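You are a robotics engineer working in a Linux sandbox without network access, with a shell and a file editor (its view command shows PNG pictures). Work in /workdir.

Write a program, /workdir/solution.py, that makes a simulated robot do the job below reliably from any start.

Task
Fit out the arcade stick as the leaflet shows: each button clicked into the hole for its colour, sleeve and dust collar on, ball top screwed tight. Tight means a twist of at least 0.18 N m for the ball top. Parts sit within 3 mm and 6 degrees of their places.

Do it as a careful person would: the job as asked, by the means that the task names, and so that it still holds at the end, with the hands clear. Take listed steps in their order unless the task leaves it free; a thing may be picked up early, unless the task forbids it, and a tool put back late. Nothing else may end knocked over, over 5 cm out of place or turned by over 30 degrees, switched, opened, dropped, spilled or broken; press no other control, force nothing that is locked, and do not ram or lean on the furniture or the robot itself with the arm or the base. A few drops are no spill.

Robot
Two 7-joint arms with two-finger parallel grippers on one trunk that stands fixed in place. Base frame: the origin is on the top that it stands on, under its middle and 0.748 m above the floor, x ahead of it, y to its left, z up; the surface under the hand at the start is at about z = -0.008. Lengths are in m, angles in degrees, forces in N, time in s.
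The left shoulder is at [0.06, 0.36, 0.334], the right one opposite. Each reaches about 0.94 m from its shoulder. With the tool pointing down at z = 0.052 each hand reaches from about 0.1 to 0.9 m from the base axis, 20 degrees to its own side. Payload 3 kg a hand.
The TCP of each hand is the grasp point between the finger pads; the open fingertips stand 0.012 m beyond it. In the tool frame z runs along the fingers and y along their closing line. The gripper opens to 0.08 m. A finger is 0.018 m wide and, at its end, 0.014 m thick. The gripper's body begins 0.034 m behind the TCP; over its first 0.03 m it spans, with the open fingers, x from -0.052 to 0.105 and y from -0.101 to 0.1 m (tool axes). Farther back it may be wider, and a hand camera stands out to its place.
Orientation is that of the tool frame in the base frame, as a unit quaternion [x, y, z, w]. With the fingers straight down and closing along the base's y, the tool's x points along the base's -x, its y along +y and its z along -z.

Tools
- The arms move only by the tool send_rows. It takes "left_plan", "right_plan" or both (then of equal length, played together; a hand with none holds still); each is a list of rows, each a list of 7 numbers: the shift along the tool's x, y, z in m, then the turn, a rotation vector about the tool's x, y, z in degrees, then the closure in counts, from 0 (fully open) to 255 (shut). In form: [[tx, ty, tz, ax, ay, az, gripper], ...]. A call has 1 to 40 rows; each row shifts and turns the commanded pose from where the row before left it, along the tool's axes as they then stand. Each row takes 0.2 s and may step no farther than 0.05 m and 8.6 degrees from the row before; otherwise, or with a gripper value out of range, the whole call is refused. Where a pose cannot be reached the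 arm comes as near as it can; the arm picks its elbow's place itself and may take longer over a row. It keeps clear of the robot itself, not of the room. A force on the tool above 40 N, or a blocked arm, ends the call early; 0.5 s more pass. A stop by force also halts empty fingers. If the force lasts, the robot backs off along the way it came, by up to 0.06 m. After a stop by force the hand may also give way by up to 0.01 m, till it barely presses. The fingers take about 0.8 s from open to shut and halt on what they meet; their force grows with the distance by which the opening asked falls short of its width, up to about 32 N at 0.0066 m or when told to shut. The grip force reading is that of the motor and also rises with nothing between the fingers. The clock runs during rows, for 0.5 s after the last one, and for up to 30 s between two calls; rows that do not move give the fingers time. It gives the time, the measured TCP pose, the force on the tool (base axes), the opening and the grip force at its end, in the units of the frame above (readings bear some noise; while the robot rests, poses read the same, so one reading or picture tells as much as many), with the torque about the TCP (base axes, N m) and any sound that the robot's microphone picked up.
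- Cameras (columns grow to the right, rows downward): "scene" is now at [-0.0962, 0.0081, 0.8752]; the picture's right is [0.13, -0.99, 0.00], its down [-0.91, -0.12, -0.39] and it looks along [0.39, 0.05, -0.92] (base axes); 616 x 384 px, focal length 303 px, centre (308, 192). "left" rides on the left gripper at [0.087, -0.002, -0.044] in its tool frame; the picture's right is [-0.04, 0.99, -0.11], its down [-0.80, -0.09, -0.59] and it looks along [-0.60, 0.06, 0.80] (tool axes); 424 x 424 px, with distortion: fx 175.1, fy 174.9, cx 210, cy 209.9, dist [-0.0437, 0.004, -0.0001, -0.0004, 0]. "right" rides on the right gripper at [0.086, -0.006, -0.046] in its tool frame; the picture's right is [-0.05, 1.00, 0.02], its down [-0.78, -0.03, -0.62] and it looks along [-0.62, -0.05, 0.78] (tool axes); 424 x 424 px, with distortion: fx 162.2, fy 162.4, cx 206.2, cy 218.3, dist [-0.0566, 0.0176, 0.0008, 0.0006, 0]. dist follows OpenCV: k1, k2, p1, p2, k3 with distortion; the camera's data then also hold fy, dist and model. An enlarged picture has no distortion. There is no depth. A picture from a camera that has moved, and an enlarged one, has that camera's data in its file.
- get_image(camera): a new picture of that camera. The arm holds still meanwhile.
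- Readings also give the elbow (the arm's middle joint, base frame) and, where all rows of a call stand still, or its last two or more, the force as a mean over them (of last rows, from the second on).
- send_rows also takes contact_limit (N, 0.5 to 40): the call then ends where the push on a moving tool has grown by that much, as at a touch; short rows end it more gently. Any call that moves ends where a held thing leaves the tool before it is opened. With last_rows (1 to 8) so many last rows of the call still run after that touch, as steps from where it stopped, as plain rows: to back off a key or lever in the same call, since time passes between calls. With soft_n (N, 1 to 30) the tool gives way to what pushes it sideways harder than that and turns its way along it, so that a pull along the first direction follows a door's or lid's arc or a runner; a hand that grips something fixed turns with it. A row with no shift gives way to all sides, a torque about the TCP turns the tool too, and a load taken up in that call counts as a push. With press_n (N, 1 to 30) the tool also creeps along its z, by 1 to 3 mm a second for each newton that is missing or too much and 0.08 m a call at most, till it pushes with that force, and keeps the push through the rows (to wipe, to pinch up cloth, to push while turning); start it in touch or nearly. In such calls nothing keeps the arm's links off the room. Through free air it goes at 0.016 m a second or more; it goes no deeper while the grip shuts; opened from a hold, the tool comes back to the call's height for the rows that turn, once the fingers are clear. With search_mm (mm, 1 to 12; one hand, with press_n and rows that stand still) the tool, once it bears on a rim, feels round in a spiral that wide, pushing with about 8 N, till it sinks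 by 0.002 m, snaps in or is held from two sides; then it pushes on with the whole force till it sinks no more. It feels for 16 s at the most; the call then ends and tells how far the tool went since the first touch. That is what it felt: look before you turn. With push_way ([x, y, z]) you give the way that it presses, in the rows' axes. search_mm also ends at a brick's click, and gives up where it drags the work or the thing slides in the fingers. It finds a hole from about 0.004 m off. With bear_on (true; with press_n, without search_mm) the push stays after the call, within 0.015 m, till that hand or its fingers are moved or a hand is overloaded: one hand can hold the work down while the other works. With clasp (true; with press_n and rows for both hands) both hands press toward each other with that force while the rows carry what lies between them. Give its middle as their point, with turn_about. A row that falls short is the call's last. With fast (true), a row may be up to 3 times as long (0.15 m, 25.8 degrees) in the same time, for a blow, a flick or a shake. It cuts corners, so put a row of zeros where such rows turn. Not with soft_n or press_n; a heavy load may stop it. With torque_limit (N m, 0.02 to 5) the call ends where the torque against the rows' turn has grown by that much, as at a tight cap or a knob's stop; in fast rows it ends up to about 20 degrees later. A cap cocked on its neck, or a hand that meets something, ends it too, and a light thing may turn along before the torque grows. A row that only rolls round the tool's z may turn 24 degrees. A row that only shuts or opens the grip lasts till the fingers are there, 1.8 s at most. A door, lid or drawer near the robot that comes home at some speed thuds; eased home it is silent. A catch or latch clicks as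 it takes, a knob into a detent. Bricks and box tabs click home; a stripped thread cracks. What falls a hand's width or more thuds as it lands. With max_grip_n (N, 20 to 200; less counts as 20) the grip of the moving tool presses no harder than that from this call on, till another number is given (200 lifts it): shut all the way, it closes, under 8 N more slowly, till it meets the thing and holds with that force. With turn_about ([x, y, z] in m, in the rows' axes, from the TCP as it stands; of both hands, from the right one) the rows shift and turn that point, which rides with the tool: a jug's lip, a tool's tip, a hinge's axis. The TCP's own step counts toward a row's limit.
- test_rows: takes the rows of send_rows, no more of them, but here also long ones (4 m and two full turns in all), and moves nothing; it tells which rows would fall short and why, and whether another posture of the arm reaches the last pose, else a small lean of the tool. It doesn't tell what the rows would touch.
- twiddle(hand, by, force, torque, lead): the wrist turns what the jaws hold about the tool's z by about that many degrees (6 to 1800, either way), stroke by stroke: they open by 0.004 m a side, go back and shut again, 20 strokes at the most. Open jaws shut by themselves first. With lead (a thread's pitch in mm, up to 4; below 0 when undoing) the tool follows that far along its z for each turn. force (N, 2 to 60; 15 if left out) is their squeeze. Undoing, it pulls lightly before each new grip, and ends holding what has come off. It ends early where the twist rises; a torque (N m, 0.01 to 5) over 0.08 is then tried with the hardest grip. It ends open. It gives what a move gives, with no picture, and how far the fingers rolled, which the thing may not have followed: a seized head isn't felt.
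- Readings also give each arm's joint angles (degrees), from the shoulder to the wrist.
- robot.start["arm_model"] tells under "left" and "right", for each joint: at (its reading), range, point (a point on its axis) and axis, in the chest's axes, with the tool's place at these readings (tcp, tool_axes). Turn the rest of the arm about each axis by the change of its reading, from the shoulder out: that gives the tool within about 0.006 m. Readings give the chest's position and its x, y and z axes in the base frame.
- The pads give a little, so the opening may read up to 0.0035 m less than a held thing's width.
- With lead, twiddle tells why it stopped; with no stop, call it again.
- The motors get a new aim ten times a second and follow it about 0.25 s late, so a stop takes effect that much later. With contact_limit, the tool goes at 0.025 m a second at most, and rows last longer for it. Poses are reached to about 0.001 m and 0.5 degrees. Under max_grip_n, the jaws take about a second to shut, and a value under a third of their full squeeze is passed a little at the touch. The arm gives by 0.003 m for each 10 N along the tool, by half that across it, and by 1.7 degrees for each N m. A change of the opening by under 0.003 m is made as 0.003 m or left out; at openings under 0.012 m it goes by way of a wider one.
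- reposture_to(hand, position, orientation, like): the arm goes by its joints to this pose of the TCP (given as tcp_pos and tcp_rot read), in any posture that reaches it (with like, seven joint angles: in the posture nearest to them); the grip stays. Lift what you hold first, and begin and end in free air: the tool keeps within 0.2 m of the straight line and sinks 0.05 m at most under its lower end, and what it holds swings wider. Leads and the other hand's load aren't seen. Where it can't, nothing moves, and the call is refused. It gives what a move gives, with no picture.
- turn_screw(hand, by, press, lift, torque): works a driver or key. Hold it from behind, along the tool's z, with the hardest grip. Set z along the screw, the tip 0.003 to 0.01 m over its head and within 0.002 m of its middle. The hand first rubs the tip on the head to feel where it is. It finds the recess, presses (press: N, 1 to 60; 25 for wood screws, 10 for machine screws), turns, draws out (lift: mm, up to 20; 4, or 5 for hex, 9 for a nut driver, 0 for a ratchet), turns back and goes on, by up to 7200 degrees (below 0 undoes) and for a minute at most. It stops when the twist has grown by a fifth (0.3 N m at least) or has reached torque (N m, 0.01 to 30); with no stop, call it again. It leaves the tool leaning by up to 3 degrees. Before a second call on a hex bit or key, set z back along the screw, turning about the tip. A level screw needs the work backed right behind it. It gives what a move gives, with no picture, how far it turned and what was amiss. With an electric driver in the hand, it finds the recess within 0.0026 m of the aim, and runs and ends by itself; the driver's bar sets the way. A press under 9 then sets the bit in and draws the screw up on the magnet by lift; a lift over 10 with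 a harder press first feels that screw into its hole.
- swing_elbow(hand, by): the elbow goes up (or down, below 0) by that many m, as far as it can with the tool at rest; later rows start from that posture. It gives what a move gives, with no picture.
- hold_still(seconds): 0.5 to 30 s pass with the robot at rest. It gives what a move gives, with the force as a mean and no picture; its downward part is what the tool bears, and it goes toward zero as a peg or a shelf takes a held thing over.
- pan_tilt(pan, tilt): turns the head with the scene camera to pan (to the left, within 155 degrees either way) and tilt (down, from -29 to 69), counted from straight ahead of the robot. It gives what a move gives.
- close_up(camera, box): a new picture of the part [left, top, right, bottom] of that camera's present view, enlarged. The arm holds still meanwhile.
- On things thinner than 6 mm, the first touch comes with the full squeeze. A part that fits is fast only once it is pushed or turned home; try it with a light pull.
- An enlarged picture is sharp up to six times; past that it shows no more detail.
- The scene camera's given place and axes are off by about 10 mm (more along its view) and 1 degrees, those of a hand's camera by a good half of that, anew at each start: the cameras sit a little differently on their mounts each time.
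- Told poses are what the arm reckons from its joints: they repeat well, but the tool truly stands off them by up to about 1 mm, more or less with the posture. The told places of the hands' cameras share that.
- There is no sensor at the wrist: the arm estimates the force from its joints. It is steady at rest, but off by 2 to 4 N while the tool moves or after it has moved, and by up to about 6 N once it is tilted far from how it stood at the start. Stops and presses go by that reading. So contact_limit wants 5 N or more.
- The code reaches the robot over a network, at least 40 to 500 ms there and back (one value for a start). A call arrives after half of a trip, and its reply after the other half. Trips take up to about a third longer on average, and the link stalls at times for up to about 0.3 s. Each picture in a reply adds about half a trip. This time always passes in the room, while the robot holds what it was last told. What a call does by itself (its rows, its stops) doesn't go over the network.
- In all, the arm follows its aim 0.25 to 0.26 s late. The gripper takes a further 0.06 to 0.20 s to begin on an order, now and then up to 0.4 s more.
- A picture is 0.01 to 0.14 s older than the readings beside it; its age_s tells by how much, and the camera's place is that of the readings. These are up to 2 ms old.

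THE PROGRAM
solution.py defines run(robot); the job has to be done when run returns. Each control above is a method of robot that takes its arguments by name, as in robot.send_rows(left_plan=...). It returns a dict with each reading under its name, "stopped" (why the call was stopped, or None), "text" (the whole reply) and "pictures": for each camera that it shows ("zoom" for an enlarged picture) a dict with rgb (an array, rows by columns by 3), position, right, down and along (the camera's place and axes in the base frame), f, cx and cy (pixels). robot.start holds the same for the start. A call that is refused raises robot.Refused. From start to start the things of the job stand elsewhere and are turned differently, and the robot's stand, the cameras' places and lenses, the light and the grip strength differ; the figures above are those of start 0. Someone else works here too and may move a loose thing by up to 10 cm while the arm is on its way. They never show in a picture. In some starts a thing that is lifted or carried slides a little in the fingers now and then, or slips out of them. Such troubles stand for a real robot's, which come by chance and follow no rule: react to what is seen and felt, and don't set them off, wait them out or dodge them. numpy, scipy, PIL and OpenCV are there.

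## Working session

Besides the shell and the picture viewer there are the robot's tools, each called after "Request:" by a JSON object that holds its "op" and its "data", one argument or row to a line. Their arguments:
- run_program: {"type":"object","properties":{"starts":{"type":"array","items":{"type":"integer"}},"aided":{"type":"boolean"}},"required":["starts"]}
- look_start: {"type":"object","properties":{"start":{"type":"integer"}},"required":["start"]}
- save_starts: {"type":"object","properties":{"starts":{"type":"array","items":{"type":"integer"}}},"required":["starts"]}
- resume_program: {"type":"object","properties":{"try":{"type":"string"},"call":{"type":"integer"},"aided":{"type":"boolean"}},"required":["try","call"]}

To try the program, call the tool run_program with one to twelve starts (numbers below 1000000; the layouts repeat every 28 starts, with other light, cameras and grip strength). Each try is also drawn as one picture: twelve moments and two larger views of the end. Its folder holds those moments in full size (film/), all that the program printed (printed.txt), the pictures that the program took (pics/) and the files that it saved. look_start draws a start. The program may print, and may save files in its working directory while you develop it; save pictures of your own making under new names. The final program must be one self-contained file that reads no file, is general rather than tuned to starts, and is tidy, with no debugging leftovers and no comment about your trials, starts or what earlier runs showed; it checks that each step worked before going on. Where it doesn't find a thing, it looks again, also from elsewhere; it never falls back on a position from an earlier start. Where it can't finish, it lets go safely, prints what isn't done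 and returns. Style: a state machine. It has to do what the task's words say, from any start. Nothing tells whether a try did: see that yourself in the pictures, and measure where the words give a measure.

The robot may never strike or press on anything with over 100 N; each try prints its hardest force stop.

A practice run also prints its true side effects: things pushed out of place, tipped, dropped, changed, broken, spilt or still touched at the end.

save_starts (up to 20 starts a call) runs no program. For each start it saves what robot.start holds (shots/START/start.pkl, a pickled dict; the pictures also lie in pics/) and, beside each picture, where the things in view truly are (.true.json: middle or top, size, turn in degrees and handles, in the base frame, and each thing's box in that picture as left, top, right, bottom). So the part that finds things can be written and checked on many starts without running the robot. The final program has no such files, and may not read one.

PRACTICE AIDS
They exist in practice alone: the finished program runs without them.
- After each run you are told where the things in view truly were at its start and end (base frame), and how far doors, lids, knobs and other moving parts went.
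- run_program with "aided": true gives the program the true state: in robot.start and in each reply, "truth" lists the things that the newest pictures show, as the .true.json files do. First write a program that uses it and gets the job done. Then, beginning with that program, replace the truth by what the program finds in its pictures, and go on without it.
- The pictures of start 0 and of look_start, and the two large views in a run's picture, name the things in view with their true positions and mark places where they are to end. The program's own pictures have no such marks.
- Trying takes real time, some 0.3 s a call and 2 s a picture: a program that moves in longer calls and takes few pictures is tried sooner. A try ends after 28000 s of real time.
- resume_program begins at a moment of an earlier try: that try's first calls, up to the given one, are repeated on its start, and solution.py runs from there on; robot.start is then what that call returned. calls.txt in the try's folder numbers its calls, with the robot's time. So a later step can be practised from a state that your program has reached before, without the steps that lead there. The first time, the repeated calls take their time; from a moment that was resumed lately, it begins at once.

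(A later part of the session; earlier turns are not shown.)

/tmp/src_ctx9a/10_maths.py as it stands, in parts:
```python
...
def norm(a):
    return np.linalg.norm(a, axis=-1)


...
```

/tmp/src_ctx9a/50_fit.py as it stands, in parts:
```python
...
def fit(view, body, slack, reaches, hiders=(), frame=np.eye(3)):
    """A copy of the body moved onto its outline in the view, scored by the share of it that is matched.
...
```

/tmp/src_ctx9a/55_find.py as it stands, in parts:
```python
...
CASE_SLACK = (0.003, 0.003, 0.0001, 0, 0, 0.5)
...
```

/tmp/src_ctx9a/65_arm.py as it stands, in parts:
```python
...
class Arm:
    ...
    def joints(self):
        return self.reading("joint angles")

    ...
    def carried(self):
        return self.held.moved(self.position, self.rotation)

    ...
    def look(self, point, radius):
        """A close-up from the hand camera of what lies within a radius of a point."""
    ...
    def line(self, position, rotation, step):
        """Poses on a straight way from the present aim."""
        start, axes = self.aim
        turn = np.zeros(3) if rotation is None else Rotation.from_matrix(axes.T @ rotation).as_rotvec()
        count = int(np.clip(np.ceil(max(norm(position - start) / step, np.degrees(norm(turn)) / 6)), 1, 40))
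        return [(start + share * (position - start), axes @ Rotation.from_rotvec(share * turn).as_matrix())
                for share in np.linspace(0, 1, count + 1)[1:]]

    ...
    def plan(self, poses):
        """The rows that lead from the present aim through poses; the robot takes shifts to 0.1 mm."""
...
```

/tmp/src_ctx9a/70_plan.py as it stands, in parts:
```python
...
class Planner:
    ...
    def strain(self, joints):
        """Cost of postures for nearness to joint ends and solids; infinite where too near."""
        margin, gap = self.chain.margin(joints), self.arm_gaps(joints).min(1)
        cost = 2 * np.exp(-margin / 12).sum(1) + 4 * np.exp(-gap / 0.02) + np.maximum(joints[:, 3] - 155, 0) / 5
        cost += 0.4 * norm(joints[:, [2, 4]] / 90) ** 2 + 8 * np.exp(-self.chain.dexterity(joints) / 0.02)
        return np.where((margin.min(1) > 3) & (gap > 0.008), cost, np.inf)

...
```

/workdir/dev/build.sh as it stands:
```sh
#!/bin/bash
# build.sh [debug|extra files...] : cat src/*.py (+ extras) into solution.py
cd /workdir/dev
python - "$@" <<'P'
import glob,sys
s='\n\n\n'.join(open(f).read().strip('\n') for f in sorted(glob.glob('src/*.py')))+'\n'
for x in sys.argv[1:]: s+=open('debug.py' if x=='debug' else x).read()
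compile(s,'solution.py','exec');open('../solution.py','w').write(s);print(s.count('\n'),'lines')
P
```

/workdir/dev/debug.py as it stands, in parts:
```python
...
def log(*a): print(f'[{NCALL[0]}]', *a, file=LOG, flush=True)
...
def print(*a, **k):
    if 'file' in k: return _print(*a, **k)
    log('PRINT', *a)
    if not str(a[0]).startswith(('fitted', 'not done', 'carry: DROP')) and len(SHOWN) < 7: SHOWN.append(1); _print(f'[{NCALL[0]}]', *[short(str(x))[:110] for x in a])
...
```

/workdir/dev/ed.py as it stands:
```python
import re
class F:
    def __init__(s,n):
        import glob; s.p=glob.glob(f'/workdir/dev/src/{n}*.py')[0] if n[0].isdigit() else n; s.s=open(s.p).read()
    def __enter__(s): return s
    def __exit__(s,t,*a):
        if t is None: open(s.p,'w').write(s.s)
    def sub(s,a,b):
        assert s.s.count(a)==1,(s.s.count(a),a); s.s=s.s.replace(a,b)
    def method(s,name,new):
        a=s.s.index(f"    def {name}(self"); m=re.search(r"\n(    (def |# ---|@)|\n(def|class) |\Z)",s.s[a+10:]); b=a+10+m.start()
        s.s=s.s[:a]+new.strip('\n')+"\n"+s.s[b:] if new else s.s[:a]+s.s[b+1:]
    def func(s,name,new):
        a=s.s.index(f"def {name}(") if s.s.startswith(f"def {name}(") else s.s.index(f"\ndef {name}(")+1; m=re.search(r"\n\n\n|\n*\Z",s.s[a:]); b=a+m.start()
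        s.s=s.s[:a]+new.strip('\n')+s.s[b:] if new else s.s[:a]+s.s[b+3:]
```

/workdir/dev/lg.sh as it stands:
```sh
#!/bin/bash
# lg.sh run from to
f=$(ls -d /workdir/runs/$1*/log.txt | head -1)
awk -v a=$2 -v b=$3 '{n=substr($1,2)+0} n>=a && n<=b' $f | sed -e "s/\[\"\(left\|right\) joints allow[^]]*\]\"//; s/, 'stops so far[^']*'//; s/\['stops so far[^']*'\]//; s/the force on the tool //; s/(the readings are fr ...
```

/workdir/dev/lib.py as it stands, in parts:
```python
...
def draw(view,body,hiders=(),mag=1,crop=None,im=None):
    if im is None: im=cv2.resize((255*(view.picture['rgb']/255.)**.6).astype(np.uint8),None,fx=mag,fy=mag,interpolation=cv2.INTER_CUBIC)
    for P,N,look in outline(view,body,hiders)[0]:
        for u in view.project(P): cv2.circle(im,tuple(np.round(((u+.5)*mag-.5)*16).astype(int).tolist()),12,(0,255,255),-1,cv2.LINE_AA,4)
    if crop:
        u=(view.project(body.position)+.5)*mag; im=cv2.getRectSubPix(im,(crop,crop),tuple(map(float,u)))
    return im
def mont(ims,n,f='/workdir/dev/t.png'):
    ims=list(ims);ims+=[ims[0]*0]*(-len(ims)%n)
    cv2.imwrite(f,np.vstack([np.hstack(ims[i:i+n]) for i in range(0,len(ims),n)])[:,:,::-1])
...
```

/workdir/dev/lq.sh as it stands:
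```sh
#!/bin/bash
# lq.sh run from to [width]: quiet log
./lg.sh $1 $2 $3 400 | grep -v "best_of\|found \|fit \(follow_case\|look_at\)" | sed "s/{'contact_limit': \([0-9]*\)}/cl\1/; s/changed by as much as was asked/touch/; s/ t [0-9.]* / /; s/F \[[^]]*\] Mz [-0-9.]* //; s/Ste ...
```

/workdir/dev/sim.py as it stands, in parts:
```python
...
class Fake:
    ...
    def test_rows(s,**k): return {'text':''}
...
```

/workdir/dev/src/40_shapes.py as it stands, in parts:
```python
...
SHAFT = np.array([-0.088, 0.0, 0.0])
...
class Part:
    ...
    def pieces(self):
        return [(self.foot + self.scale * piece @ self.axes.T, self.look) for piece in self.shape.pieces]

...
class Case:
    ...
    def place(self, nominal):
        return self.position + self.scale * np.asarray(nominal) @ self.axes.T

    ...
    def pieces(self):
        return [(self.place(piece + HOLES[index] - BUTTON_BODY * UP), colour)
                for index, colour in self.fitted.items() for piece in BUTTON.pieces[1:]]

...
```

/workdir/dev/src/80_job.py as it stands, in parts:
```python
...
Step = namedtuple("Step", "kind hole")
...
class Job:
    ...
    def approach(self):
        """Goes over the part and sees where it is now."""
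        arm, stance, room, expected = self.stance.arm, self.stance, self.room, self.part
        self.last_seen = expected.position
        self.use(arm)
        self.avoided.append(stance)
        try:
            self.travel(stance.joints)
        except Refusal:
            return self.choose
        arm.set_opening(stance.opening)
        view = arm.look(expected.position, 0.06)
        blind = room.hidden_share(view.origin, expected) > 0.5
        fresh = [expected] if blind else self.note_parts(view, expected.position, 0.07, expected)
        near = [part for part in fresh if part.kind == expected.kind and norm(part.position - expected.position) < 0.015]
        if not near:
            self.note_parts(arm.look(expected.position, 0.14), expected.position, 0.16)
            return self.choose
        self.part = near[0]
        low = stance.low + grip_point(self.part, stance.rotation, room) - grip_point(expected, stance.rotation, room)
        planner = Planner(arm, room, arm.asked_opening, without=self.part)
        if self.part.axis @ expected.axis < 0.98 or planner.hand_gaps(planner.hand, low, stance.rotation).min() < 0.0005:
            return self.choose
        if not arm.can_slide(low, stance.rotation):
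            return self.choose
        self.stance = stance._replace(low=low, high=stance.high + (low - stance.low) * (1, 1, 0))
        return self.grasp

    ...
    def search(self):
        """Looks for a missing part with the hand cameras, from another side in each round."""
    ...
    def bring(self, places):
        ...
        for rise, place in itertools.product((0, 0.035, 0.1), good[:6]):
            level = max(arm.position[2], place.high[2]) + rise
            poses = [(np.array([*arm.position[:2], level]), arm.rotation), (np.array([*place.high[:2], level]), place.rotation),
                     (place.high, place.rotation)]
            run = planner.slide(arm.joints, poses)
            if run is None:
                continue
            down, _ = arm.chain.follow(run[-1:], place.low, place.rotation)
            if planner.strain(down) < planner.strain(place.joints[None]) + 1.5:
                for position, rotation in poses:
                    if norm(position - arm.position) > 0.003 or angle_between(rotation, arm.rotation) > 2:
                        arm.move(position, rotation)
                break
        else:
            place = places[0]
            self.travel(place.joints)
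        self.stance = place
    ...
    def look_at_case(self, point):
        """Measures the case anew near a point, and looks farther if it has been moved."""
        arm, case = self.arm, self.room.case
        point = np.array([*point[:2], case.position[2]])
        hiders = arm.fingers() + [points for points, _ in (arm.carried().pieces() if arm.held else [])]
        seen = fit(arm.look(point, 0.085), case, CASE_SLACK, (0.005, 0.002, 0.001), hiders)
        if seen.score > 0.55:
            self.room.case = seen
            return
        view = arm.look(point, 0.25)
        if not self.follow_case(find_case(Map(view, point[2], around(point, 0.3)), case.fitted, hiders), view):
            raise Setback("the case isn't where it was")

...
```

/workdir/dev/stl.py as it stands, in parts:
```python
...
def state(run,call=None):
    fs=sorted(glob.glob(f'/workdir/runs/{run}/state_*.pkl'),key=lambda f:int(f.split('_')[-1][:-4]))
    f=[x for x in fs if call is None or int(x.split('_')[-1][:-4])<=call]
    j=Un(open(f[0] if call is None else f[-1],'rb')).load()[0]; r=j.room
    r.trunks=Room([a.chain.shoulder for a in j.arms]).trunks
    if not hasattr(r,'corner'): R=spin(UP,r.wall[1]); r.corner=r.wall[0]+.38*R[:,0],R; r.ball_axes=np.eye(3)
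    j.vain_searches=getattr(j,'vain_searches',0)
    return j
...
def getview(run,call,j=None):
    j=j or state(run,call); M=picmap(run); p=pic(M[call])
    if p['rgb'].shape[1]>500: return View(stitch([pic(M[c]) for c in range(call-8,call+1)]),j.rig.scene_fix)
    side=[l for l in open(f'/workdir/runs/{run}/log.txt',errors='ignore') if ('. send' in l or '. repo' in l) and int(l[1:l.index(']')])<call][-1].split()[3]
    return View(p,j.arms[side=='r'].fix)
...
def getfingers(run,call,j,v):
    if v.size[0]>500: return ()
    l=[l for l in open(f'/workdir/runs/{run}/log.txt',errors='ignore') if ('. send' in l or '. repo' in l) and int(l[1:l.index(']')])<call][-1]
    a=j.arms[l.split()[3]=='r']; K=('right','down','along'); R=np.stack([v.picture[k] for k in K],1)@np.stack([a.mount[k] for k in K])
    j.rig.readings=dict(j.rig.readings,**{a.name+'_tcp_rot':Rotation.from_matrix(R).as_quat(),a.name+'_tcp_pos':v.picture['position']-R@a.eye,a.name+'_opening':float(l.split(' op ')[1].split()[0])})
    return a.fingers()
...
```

```bash
cd /workdir/dev && ./lg.sh 049_start925412 425 600 175 | grep "look_at_case\|^\[\(469\|470\|471\|479\|480\|481\|490\)\] \. \|is_seated\|catch_thread\|stance" | cut -c1-150; echo; ./lg.sh 049_start77862 470 600 175 | grep "look_at_case\|is_seated\|catch_thread\|stance\|contact_limit': 6" | cut -c1-150; cat src/50_fit.py | sed -n 1,119p
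```

```text
[428] stance Step(kind='collar', hole=None) left cost 6.6 pitch 10 yaw -75 [ 309.6 -139.4 8.9]
[441] stance Step(kind='collar', hole=None) left cost 4.1 pitch 10 yaw -70 [207.1 26.9 62.6]
[442] fit look_at_case case s 0.97 moved [ 0.9 -0.1 0. ] 0.12
[450] fit is_seated collar [208.1 26.6 48.8] tilt 0.3 s 0.73 err [ 0.1 -0.4 -0.2] truetilt 0 moved [ 0.1 0.1 -0.8]
[451] stance Step(kind='ball top', hole=None) left cost 4.5 pitch 0 yaw 120 [ 385.7 -150.5 10.9]
[464] stance Step(kind='ball top', hole=None) left cost 3.0 pitch -0 yaw 120 [207.3 26.4 99.1]
[465] fit look_at_case case s 0.94 moved [-0. -0.1 -0. ] 0.03
[469] . send l 1 {'contact_limit': 10} t 607.0 [207.7 26.2 100.9] F [0.4 0.3 1. ] Mz 0.05 op 0.034 
[470] . send l 5 {'contact_limit': 6} t 608.8 [207.6 27.4 96.1] F [-2.7 5.1 3.5] Mz 0.08 op 0.034 row 5 : passed its limit at 50 N 
[471] . send l 2 t 609.8 [207.6 27.4 96.1] F [-2. 5.6 3.2] Mz 0.07 op 0.034 
[474] stance Step(kind='ball top', hole=None) left cost 3.0 pitch 0 yaw 120 [208. 26.4 99. ]
[475] fit look_at_case case s 0.91 moved [-0.9 1.3 -0. ] 0.44
[479] . send l 1 {'contact_limit': 10} t 614.4 [207.1 27.9 100.3] F [0. 1.2 0.8] Mz 0.08 op 0.034 
[480] . send l 5 {'contact_limit': 6} t 616.1 [207.1 28.9 95.9] F [-0.9 5. -0.5] Mz -0.03 op 0.034 row 5 : passed its limit at 51 N 
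[481] . send l 2 t 617.1 [207.1 28.9 95.9] F [-0.5 4. -1.4] Mz 0.01 op 0.034 
[484] stance Step(kind='ball top', hole=None) left cost 3.1 pitch 0 yaw 120 [207. 28.2 99. ]
[485] fit look_at_case case s 0.70 moved [ 4.2 0.6 -0. ] 0.35
[490] . send l 5 {'contact_limit': 6} t 623.3 [211.5 28.1 99. ] F [-0.2 0.5 0.6] Mz 0.08 op 0.034 row 5 : changed by as much as was asked 
[490] STATE -> catch_thread cpu 0.1
[500] PRINT catch_thread: the thread hasn't caught
[563] stance Step(kind='ball top', hole=None) right cost 2.5 pitch 0 yaw 45 [340.7 219.8 10.6]
[576] stance Step(kind='ball top', hole=None) right cost 1.0 pitch -0 yaw 40 [211.1 29.8 98.6]
[577] fit look_at_case case s 0.99 moved [-4.9 0.3 0. ] 0.08
[582] STATE -> catch_thread cpu 0.1
[592] fit look_at_case case s 0.99 moved [-0.4 -0.3 -0. ] 0.18

[475] . send r 11 {'contact_limit': 6} t 650.3 [ 381.6 -139.9 11.6] F [-0.4 1.3 -2. ] Mz -0.04 op 0.0338 
[481] stance Step(kind='collar', hole=None) right cost 3.5 pitch -0 yaw 80 [185.1 134.8 59.9]
[482] fit look_at_case case s 0.95 moved [0.1 0.6 0. ] 0.02
[487] . send r 28 {'contact_limit': 6} t 665.7 [185.1 135.4 82.9] F [ 1.3 -0.9 0.5] Mz 0.24 op 0.0192 row 11 : changed by as much as was asked 
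[488] . send r 20 {'contact_limit': 6} t 670.3 [185.2 135.2 60.3] F [ 0.9 0. -2. ] Mz 0.2 op 0.0192 
[491] fit is_seated collar [185.6 136. 47. ] tilt 0.0 s 0.73 err [ 0.6 1. -1. ] truetilt 0 moved [ 0.3 -0.1 -0.2]
[492] stance Step(kind='ball top', hole=None) right cost 3.7 pitch 0 yaw -0 [439.9 -0.8 13.1]
[499] . send r 10 {'contact_limit': 6} t 685.4 [440.6 -0.5 13. ] F [ 1.4 -0.1 -0.1] Mz 0.01 op 0.0472 
[505] stance Step(kind='ball top', hole=None) right cost 0.8 pitch 0 yaw -0 [185.1 136. 92.3]
[506] fit look_at_case case s 1.00 moved [-0.1 -0.4 0. ] 0.03
[511] . send r 5 {'contact_limit': 6} t 699.2 [185.2 135.7 92.1] F [ 0.1 0.8 -0.4] Mz 0.05 op 0.0312 row 5 : changed by as much as was asked 
[511] STATE -> catch_thread cpu 0.1
[521] PRINT catch_thread: the thread hasn't caught
[526] . send r 18 {'contact_limit': 6} t 726.6 [ 380.2 -139.3 26.4] F [ 1.4 0.5 -1.9] Mz -0.04 op 0.0312 
[527] . send r 14 {'contact_limit': 6} t 730.1 [ 379.8 -138.6 13.1] F [ 1.9 0. -1. ] Mz -0.02 op 0.0312 row 14 : changed by as much as was asked 
[574] stance Step(kind='ball top', hole=None) right cost 3.3 pitch 0 yaw 150 [ 380. -138.6 12.3]
[580] . send r 11 {'contact_limit': 6} t 811.4 [ 378.5 -138.3 12.4] F [ 1.2 -0.6 -0.3] Mz 0.12 op 0.0464 
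[586] stance Step(kind='ball top', hole=None) right cost 0.8 pitch 0 yaw 150 [184.8 135.2 91.9]
[587] fit look_at_case case s 0.91 moved [-1.1 0.4 0.1] 0.03
[592] . send r 5 {'contact_limit': 6} t 825.6 [183.9 135.3 89.2] F [ 0.3 -1.4 0.5] Mz 0.02 op 0.0312 row 5 : changed by as much as was asked 
[592] STATE -> catch_thread cpu 0.1
# ---------------------------------------------------------------- fitting outlines

QUARTER_TURN = np.array([[0.0, -1.0], [1.0, 0.0]])


def likeness(rgb, look):
    """How much colours resemble a look; it drops by 1 or more across a clear border."""
    rgb = np.asarray(rgb, np.float32)
    if look not in HUES:
        return np.log(rgb.max(-1) + 4) * (2.5 if look == "light" else -2.5)
    angles = np.radians(HUES[look] - np.array([0, 120, 240], np.float32))
    along, across = rgb @ np.cos(angles), rgb @ np.sin(angles)
    return 4 * np.maximum(along - 0.8 * np.abs(across), 0) / (rgb.max(-1) + 8)


def hull(pixels):
    """Indices of the convex hull and the outward normals of its sides."""
    index = cv2.convexHull(pixels.astype(np.float32), returnPoints=False)[:, 0]
    return index, unit(np.roll(pixels[index], -1, 0) - pixels[index]) @ QUARTER_TURN


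def inside(pixels, cloud, border):
    if np.any(pixels.min(0) > cloud.max(0) + border) or np.any(pixels.max(0) < cloud.min(0) - border):
        return np.zeros(len(pixels), bool)
    index, normals = hull(cloud)
    return np.all(pixels @ normals.T - dot(cloud[index], normals) < border, axis=1)


def outline(view, body, hiders):
    """Visible points of a body's outline as (points, normals, look), and their share of the whole."""
    pieces, marks = body.pieces(), body.marks(view.origin)
    clouds = [view.project(points) for points, _ in pieces + marks]
    hiders = [view.project(points) for points in hiders]
    runs, whole = [], 0
    for number, ((points, look), cloud) in enumerate(zip(pieces + marks, clouds)):
        index, normals = hull(cloud)
        corners = points[index]
        sides = np.roll(corners, -1, 0) - corners
        ends = np.cumsum(norm(sides))
        at = np.linspace(0, ends[-1], int(150 * np.sqrt(ends[-1])), endpoint=False)
        side = np.searchsorted(ends, at, "right")
        spots = corners[side] + sides[side] - unit(sides[side]) * (ends[side] - at)[:, None]
        pixels, keep = view.project(spots), np.ones(len(spots), bool)
        for other in clouds[:len(pieces)]:
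            if number < len(pieces) and other is not cloud:
                keep &= ~inside(pixels, other, 0.5)
        whole += keep.sum()
        keep &= view.holds(pixels, 4)
        for other in hiders:
            keep &= ~inside(pixels, other, 3)
        if keep.any():
            runs.append((spots[keep], normals[side][keep], look))
    return runs, sum(len(run[0]) for run in runs) / whole


def edge_peaks(view, points, normals, look, steps):
    """Along each normal, the strength of every edge that suits the look, and its offset in pixels."""
    steps = np.arange(steps[0] - 3, steps[-1] + 3.1, 0.5)
    lines = view.project(points)[:, None] + normals[:, None] * steps[:, None]
    along = normals[:, None] @ QUARTER_TURN * 0.0009 / np.median(view.pixel_size(points))
    profile = np.mean([sample(view.smooth, lines + s * along) for s in np.linspace(-1, 1, 7)], 0)
    slope = norm(profile[:, 6:-4] - profile[:, 4:-6])
    before, here, after = slope[:, :-2], slope[:, 1:-1], slope[:, 2:]
    strength = here * ((here > before) & (here >= after) & (here > 1.2 + 0.025 * profile[:, 6:-6].max(-1)))
    if look != "rim":
        like = likeness(profile, look)
        strength *= np.clip(like[:, 1:-11] - like[:, 11:-1] + 0.3, 0, 1)
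    strength /= strength.max(1, keepdims=True) + 1e-6
    if look == "hole":
        strength = (strength > 0.45) * (np.cumsum(strength[:, ::-1] > 0.45, 1)[:, ::-1] == 1) * 1.0
    bend = np.minimum(before - 2 * here + after, -1e-6)
    return strength, steps[6:-6] + np.clip(0.25 * (before - after) / bend, -0.25, 0.25)


def best_shift(strength, normals, span, blur):
    """The shift in the picture that lays the most of an outline on edges."""
    support = cv2.dilate(np.sqrt(strength), np.ones((1, 2 * int(blur) + 1), np.uint8))
    support = cv2.GaussianBlur(support, (0, 1), blur)
    grid = np.linspace(-span, span, 2 * int(span / blur) + 1)
    shifts = np.stack(np.meshgrid(grid, grid), -1).reshape(-1, 2)
    shifts = shifts[norm(shifts) <= span]
    votes = np.take_along_axis(support, np.rint(2 * (normals @ shifts.T + span)).astype(int), 1).mean(0)
    return shifts[np.argmax(votes - 0.03 * norm(shifts) / span)]


def fit(view, body, slack, reaches, hiders=(), frame=np.eye(3)):
    """A copy of the body moved onto its outline in the view, scored by the share of it that is matched.

    slack tells how far it may be off: three shifts (m) and three turns (degrees) in the frame's axes.
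    """
    start, body = body, copy.copy(body)
    slack = np.array([*slack[:3], *np.radians(slack[3:])])
    moved = np.zeros(6)
    for reach in reaches:
        runs, share = outline(view, body, hiders)
        if share < 0.15:
            body.score = 0.0
            break
        points, normals = (np.concatenate([run[i] for run in runs]) for i in (0, 1))
        size = view.pixel_size(points)
        noise, span = 0.00015 + 0.5 * size, np.ceil(reach / np.median(size)) + 1
        strength, offsets = map(np.concatenate, zip(*[edge_peaks(view, *run, (-span, span)) for run in runs]))
        expected = normals @ best_shift(strength, normals, span, max(1.0, np.median(noise / size)))
        nearness = np.exp(-2 * ((offsets - expected[:, None]) / min(span, 0.003 / np.median(size))) ** 2)
        pick = np.arange(len(points)), np.argmax(strength * nearness, 1)
        edge, found = view.project(points) + normals * offsets[pick][:, None], strength[pick] > 0
        planes = unit(np.cross(view.ray(edge), view.ray(edge + normals @ QUARTER_TURN)))
        gap = dot(planes, points - view.origin)
        J = np.hstack([planes @ frame, np.cross(points - body.position, planes) @ frame]) * slack
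        miss = (offsets[pick] - expected) * size
        for width in np.geomspace(min(reach, 0.002), 0.0003, 5):
            weight = found / (1 + (miss / np.maximum(width, noise)) ** 2) ** 2 / (1.5 * noise) ** 2
            step = -np.linalg.solve(J.T * weight @ J + np.eye(6), J.T * weight @ gap + moved)
            miss = gap + J @ step
        moved += step
        body.position = start.position + frame @ (moved * slack)[:3]
        body.axes = Rotation.from_rotvec(frame @ (moved * slack)[3:]).as_matrix() @ start.axes
        body.score = np.mean(found & (np.abs(miss) < 2 * noise)) * min(1.0, share / body.least_share)
    return body
```

```bash
cd /workdir/dev && python3 - <<'E'
import glob,re,numpy as np
rows=[];LC=[]
for f in sorted(glob.glob('../runs/04[0-9]_*/log.txt')):
    L=open(f,errors='ignore').read().splitlines(); low=None
    for i,l in enumerate(L):
        m=re.search(r"look_at_case case s (\S+) moved \[(.*?)\] (\S+)",l)
        if m: LC.append((float(m[1]),np.linalg.norm(np.array(m[2].split(),float)),f.split('/')[2],l[:5]))
        if "stance Step(kind='ball" in l: low=float(l.rstrip('] ').split()[-1])
        if '-> catch_thread' in l and low:
            z=float(re.search(r' t \S+ \[(.*?)\]',L[i-1])[1].split()[-1]); k=i+1;n=0
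            while 'STATE' not in L[k]: n+='torque_limit' in L[k]; k+=1
            rows.append((round(low-z,1),n+('set_down' in L[k])))
print(*[f'{a}:{b}' for a,b in sorted(rows)])
print(len(LC),np.percentile([x[0] for x in LC],[1,5,25,50]).round(2),np.percentile([x[1] for x in LC],[50,90,99]).round(1))
for x in LC:
    if x[1]>2.2 or x[0]<.75: print(x[0],round(x[1],1),*x[2:])
E
for x in "852407 78 yellow" "687825 160 blue" "257019 100 green" "344380 182 green"; do set -- $x; ./lq.sh 049_start$1 $(($2-1)) $2 90 | grep send;  ./lg.sh 049_start$1 $2 $(($2+18)) 90 | grep "found $3"; done
```

```text
0.0:1 0.0:3 0.2:3 0.3:2 0.6:1 0.8:1 0.9:1 1.0:1 1.3:1 1.4:1 1.5:1 1.5:1 1.5:1 1.5:3 1.6:1 1.7:1 2.0:1 2.1:1 2.2:1 2.2:1 2.2:1 2.3:1 2.3:1 2.4:1 2.5:1 2.5:1 2.5:1 2.5:1 2.6:1 2.6:1 2.7:1 2.7:1 2.8:1 2.8:1 2.8:1 2.9:1 3.0:1 3.2:1 3.3:1 3.9:1
460 [0.71 0.8  0.91 0.95] [0.5 1.1 1.9]
0.71 0.4 043_start5 [151]
0.51 1.0 043_start6 [81] 
0.56 1.2 043_start6 [88] 
0.74 0.9 043_start6 [159]
0.0 0.0 046_start812023 [482]
0.0 0.0 046_start812023 [512]
0.7 4.2 049_start925412 [485]
0.99 4.9 049_start925412 [577]
[77] . send l 8 cl6 [ 460.2 -132.3 20.9] op 0.049 
[78] . send l 2 [ 460.2 -132.3 21.1] op 0.0 
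[92] found yellow button [ 77.3 -60.2 7.3] tilt 0.0 s 0.94 err [ 0.3 -1.2 -0.7] truetilt 0
[92] found yellow button [ 389.6 -163.9 7.3] tilt 0.0 s 0.81 err [ 0.6 0.1 -0.7] truetilt 
[159] . send l 8 cl6 [400.6 67.8 21. ] op 0.0445 
[160] . send l 2 [400.6 67.7 21.1] op 0.0 
[175] found blue button [423.6 -24. 9. ] tilt 0.0 s 0.86 err [0.6 1. 1. ] truetilt 0
[175] found blue button [317.5 255.2 9. ] tilt 0.0 s 0.84 err [0.5 0.2 1. ] truetilt 0
[99] . send r 9 cl6 [496.7 -72.9 21.3] op 0.0498 
[100] . send r 2 [496.6 -73. 21.3] op 0.0 
[114] found green button [ 586.3 -107.6 8.3] tilt 0.0 s 0.89 err [-0.7 -0.6 -0.7] truetilt
[114] found green button [512.2 171.6 8.3] tilt 0.0 s 0.83 err [ 0.2 -0.4 -0.7] truetilt 0
[181] . send r 8 cl6 [417.4 143.7 17.1] op 0.0477 
[182] . send r 2 [417.4 143.7 17.1] op 0.0 
[196] found green button [ 403.6 -140.6 4.5] tilt 0.0 s 0.84 err [ 0.6 -1.6 -0.5] truetilt
[196] found green button [449.4 216.4 4.5] tilt 0.0 s 0.81 err [ 0.4 -0.6 -0.5] truetilt 0
```

```bash
cd /workdir/dev && cat > t_x.py <<'E'
from stl import *
run='049_start925412'
j=state(run,485); v=getview(run,485,j); a=j.arm; case=j.room.case
h=getfingers(run,485,j,v)+[p for p,_ in a.carried().pieces()]
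ims=[]
for R in ((.002,.001),(.005,.002,.001),(.002,.002,.001),(.005,.005,.002,.001)):
    s=fit(v,case,CASE_SLACK,R,h); print(R,round(s.score,2),(s.place(SHAFT)*1e3).round(1)); ims.append(draw(v,s,h,1.2))
mont(ims[:2],2)
E
python3 t_x.py; ./lq.sh 049_start623627 66 100 230 | grep -v "check_grip"; ./lq.sh 049_start853733 178 192 200 | grep -v "check_grip"
```

```text
(0.002, 0.001) 0.91 [206.6  30.1  43.6]
(0.005, 0.002, 0.001) 0.7 [211.4  29.7  43.6]
(0.002, 0.002, 0.001) 0.92 [206.6  30.1  43.6]
(0.005, 0.005, 0.002, 0.001) 0.7 [211.4  29.7  43.6]
[67] -> grasp cpu 0.4
[68] . send r 12 cl10 [290.4 376. 44.5] op 0.048 
[69] . send r 8 cl6 [290.3 376.1 20.4] op 0.048 
[70] . send r 2 [290.4 376.2 20.5] op 0.0324 
[71] . send r 7 [290.2 375.9 100.5] op 0.0324 
[71] -> carry cpu 0.0
[73] . send r 14 [226.4 273.1 100.2] op 0.0324 ["right hand out of reach, approached as far as the arm can: row 7 (row 7: the arm would meet the robot's body; short by 0.017 m and 0.0 degrees)"]
[74] . send r 8 [226.3 273.1 100.1] op 0.0324 ["right hand out of reach, approached as far as the arm can: row 1 (row 1: the arm would meet the robot's body; short by 0.019 m and 0.0 degrees)"]
[75] . send r 8 [226.3 273.2 100.1] op 0.0324 ["right hand out of reach, approached as far as the arm can: row 1 (row 1: the arm would meet the robot's body; short by 0.019 m and 0.0 degrees)"]
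[75] PRINT carry: the arm fell short of its aim
[76] . send r 2 [226.3 273.2 100.1] op 0.0324 
[77] . send r 1 [226.3 273.1 100.1] op 0.0324 
[77] -> carry cpu 0.0
[79] . send r 8 [226.3 273.2 100.1] op 0.0324 ["right hand out of reach, approached as far as the arm can: row 1 (row 1: the arm would meet the robot's body; short by 0.019 m and 0.0 degrees)"]
[80] . send r 8 [226.4 273.2 100.1] op 0.0324 ["right hand out of reach, approached as far as the arm can: row 1 (row 1: the arm would meet the robot's body; short by 0.019 m and 0.0 degrees)"]
[81] . send r 8 [226.3 273.2 100.1] op 0.0324 ["right hand out of reach, approached as far as the arm can: row 1 (row 1: the arm would meet the robot's body; short by 0.019 m and 0.0 degrees)"]
[81] PRINT carry: the arm fell short of its aim
[82] . send r 2 [226.3 273.2 100.1] op 0.0324 
[83] . send r 1 [226.3 273.1 100.1] op 0.0324 
[83] -> carry cpu 0.0
[85] . send r 8 [226.3 273.1 100.1] op 0.0324 ["right hand out of reach, approached as far as the arm can: row 1 (row 1: the arm would meet the robot's body; short by 0.019 m and 0.0 degrees)"]
[86] . send r 8 [226.3 273.1 100.1] op 0.0324 ["right hand out of reach, approached as far as the arm can: row 1 (row 1: the arm would meet the robot's body; short by 0.019 m and 0.0 degrees)"]
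[87] . send r 8 [226.3 273.1 100.1] op 0.0324 ["right hand out of reach, approached as far as the arm can: row 1 (row 1: the arm would meet the robot's body; short by 0.019 m and 0.0 degrees)"]
[87] PRINT carry: the arm fell short of its aim
[88] . send r 2 [226.3 273.1 100.1] op 0.0324 
[89] . send r 1 [226.3 273.1 100.1] op 0.0324 
[89] -> carry cpu 0.0
[90] -> set_down cpu 0.0
[91] . send r 22 [ 419.4 -100.4 99.9] op 0.0324 
[93] . send r 18 cl6 [ 419.6 -100.6 31.7] op 0.0324 
[94] . send r 14 cl6 [ 419.7 -100.1 20.6] op 0.0324 row 13 : touch 
[95] . send r 2 [ 419.7 -100.1 20.6] op 0.0405 
[96] . send r 8 [ 419.5 -101.1 100.2] op 0.0405 
[97] -> choose cpu 1.7
[98] -> approach cpu 4.4
[98] stance 'yellow button', hole=3) right cost 3.3 pitch 0 yaw 180 [419.6 -99.9 20.3]
[99] . repo r 0 [ 401.3 -105.6 74.5] op 0.0405 [ -16 20 47 146 -33 28 -136] 
[100] . repo r 0 [419.5 -99.5 100. ] op 0.0405 [ 7 11 27 148 -13 23 -135] 
[179] . repo l 0 [ 315.8 -176.6 107.3] op 0.0321 [ 38 28 24 124 8 22 -128] 
[180] . repo l 0 [ 399.5 -149.6 114.8] op 0.0321 [ 31 28 26 125 33 11 -98] 
[181] . repo l 0 [477.7 -73.2 107.2] op 0.0321 [ 25 29 26 126 59 -1 -66] 
[182] . repo l 0 [399.7 -43.4 96.1] op 0.0321 [ 23 26 37 133 85 -11 -34] 
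[185] . send l 9 [301.8 10.4 87.5] op 0.0321 
[186] PRINT carry: the robot finds no way there
[187] . send l 2 [301.7 10.8 86.6] op 0.0321 
[188] . send l 1 [301.8 10.4 96.4] op 0.0321 
[188] -> carry cpu 0.0
[190] . repo l 0 [317.7 1.7 119.4] op 0.0321 [ 55 10 14 152 72 -11 57] 
[191] . repo l 0 [321.2 8.3 143.4] op 0.0318 [ 39 11 33 148 92 -20 50] 
[192] . repo l 0 [267.9 52.9 104.8] op 0.0318 [ 28 17 46 147 113 -25 43] 
```

```bash
cd /workdir/dev && python3 - <<'E'
from ed import *
with F('80') as f:
    f.sub('''        seen = fit(arm.look(point, 0.085), case, CASE_SLACK, (0.005, 0.002, 0.001), hiders)
''','''        view = arm.look(point, 0.085)
        seen = max((fit(view, case, CASE_SLACK, (reach, 0.002, 0.001), hiders) for reach in (0.002, 0.005)), key=score)
''')
    f.sub("planner.strain(place.joints[None]) + 1.5:","planner.strain(place.joints[None]) + 1.5 and arm.can_pass(poses):")
with F('65') as f:
    f.method('can_slide','''
    def can_pass(self, poses):
        """Whether the robot would go through poses in straight lines."""
        return "fall short" not in self.rig.robot.test_rows(**self.plan(poses))["text"]

    def can_slide(self, position, rotation):
        return self.can_pass(self.line(position, rotation, 0.02))
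''')
E
./build.sh debug; grep -n "can_pass\|can_slide" src/*.py | cut -c1-120
```

```text
2279 lines
src/65_arm.py:176:    def can_pass(self, poses):
src/65_arm.py:180:    def can_slide(self, position, rotation):
src/65_arm.py:181:        return self.can_pass(self.line(position, rotation, 0.02))
src/80_job.py:167:        if not arm.can_slide(low, stance.rotation):
src/80_job.py:497:                    if planner.slide(arm.joints, [pose]) is None or not arm.can_slide(*pose):
src/80_job.py:523:            if planner.strain(down) < planner.strain(place.joints[None]) + 1.5 and arm.can_pass(poses)
src/80_job.py:532:        if not arm.can_slide(place.low, place.rotation):
```

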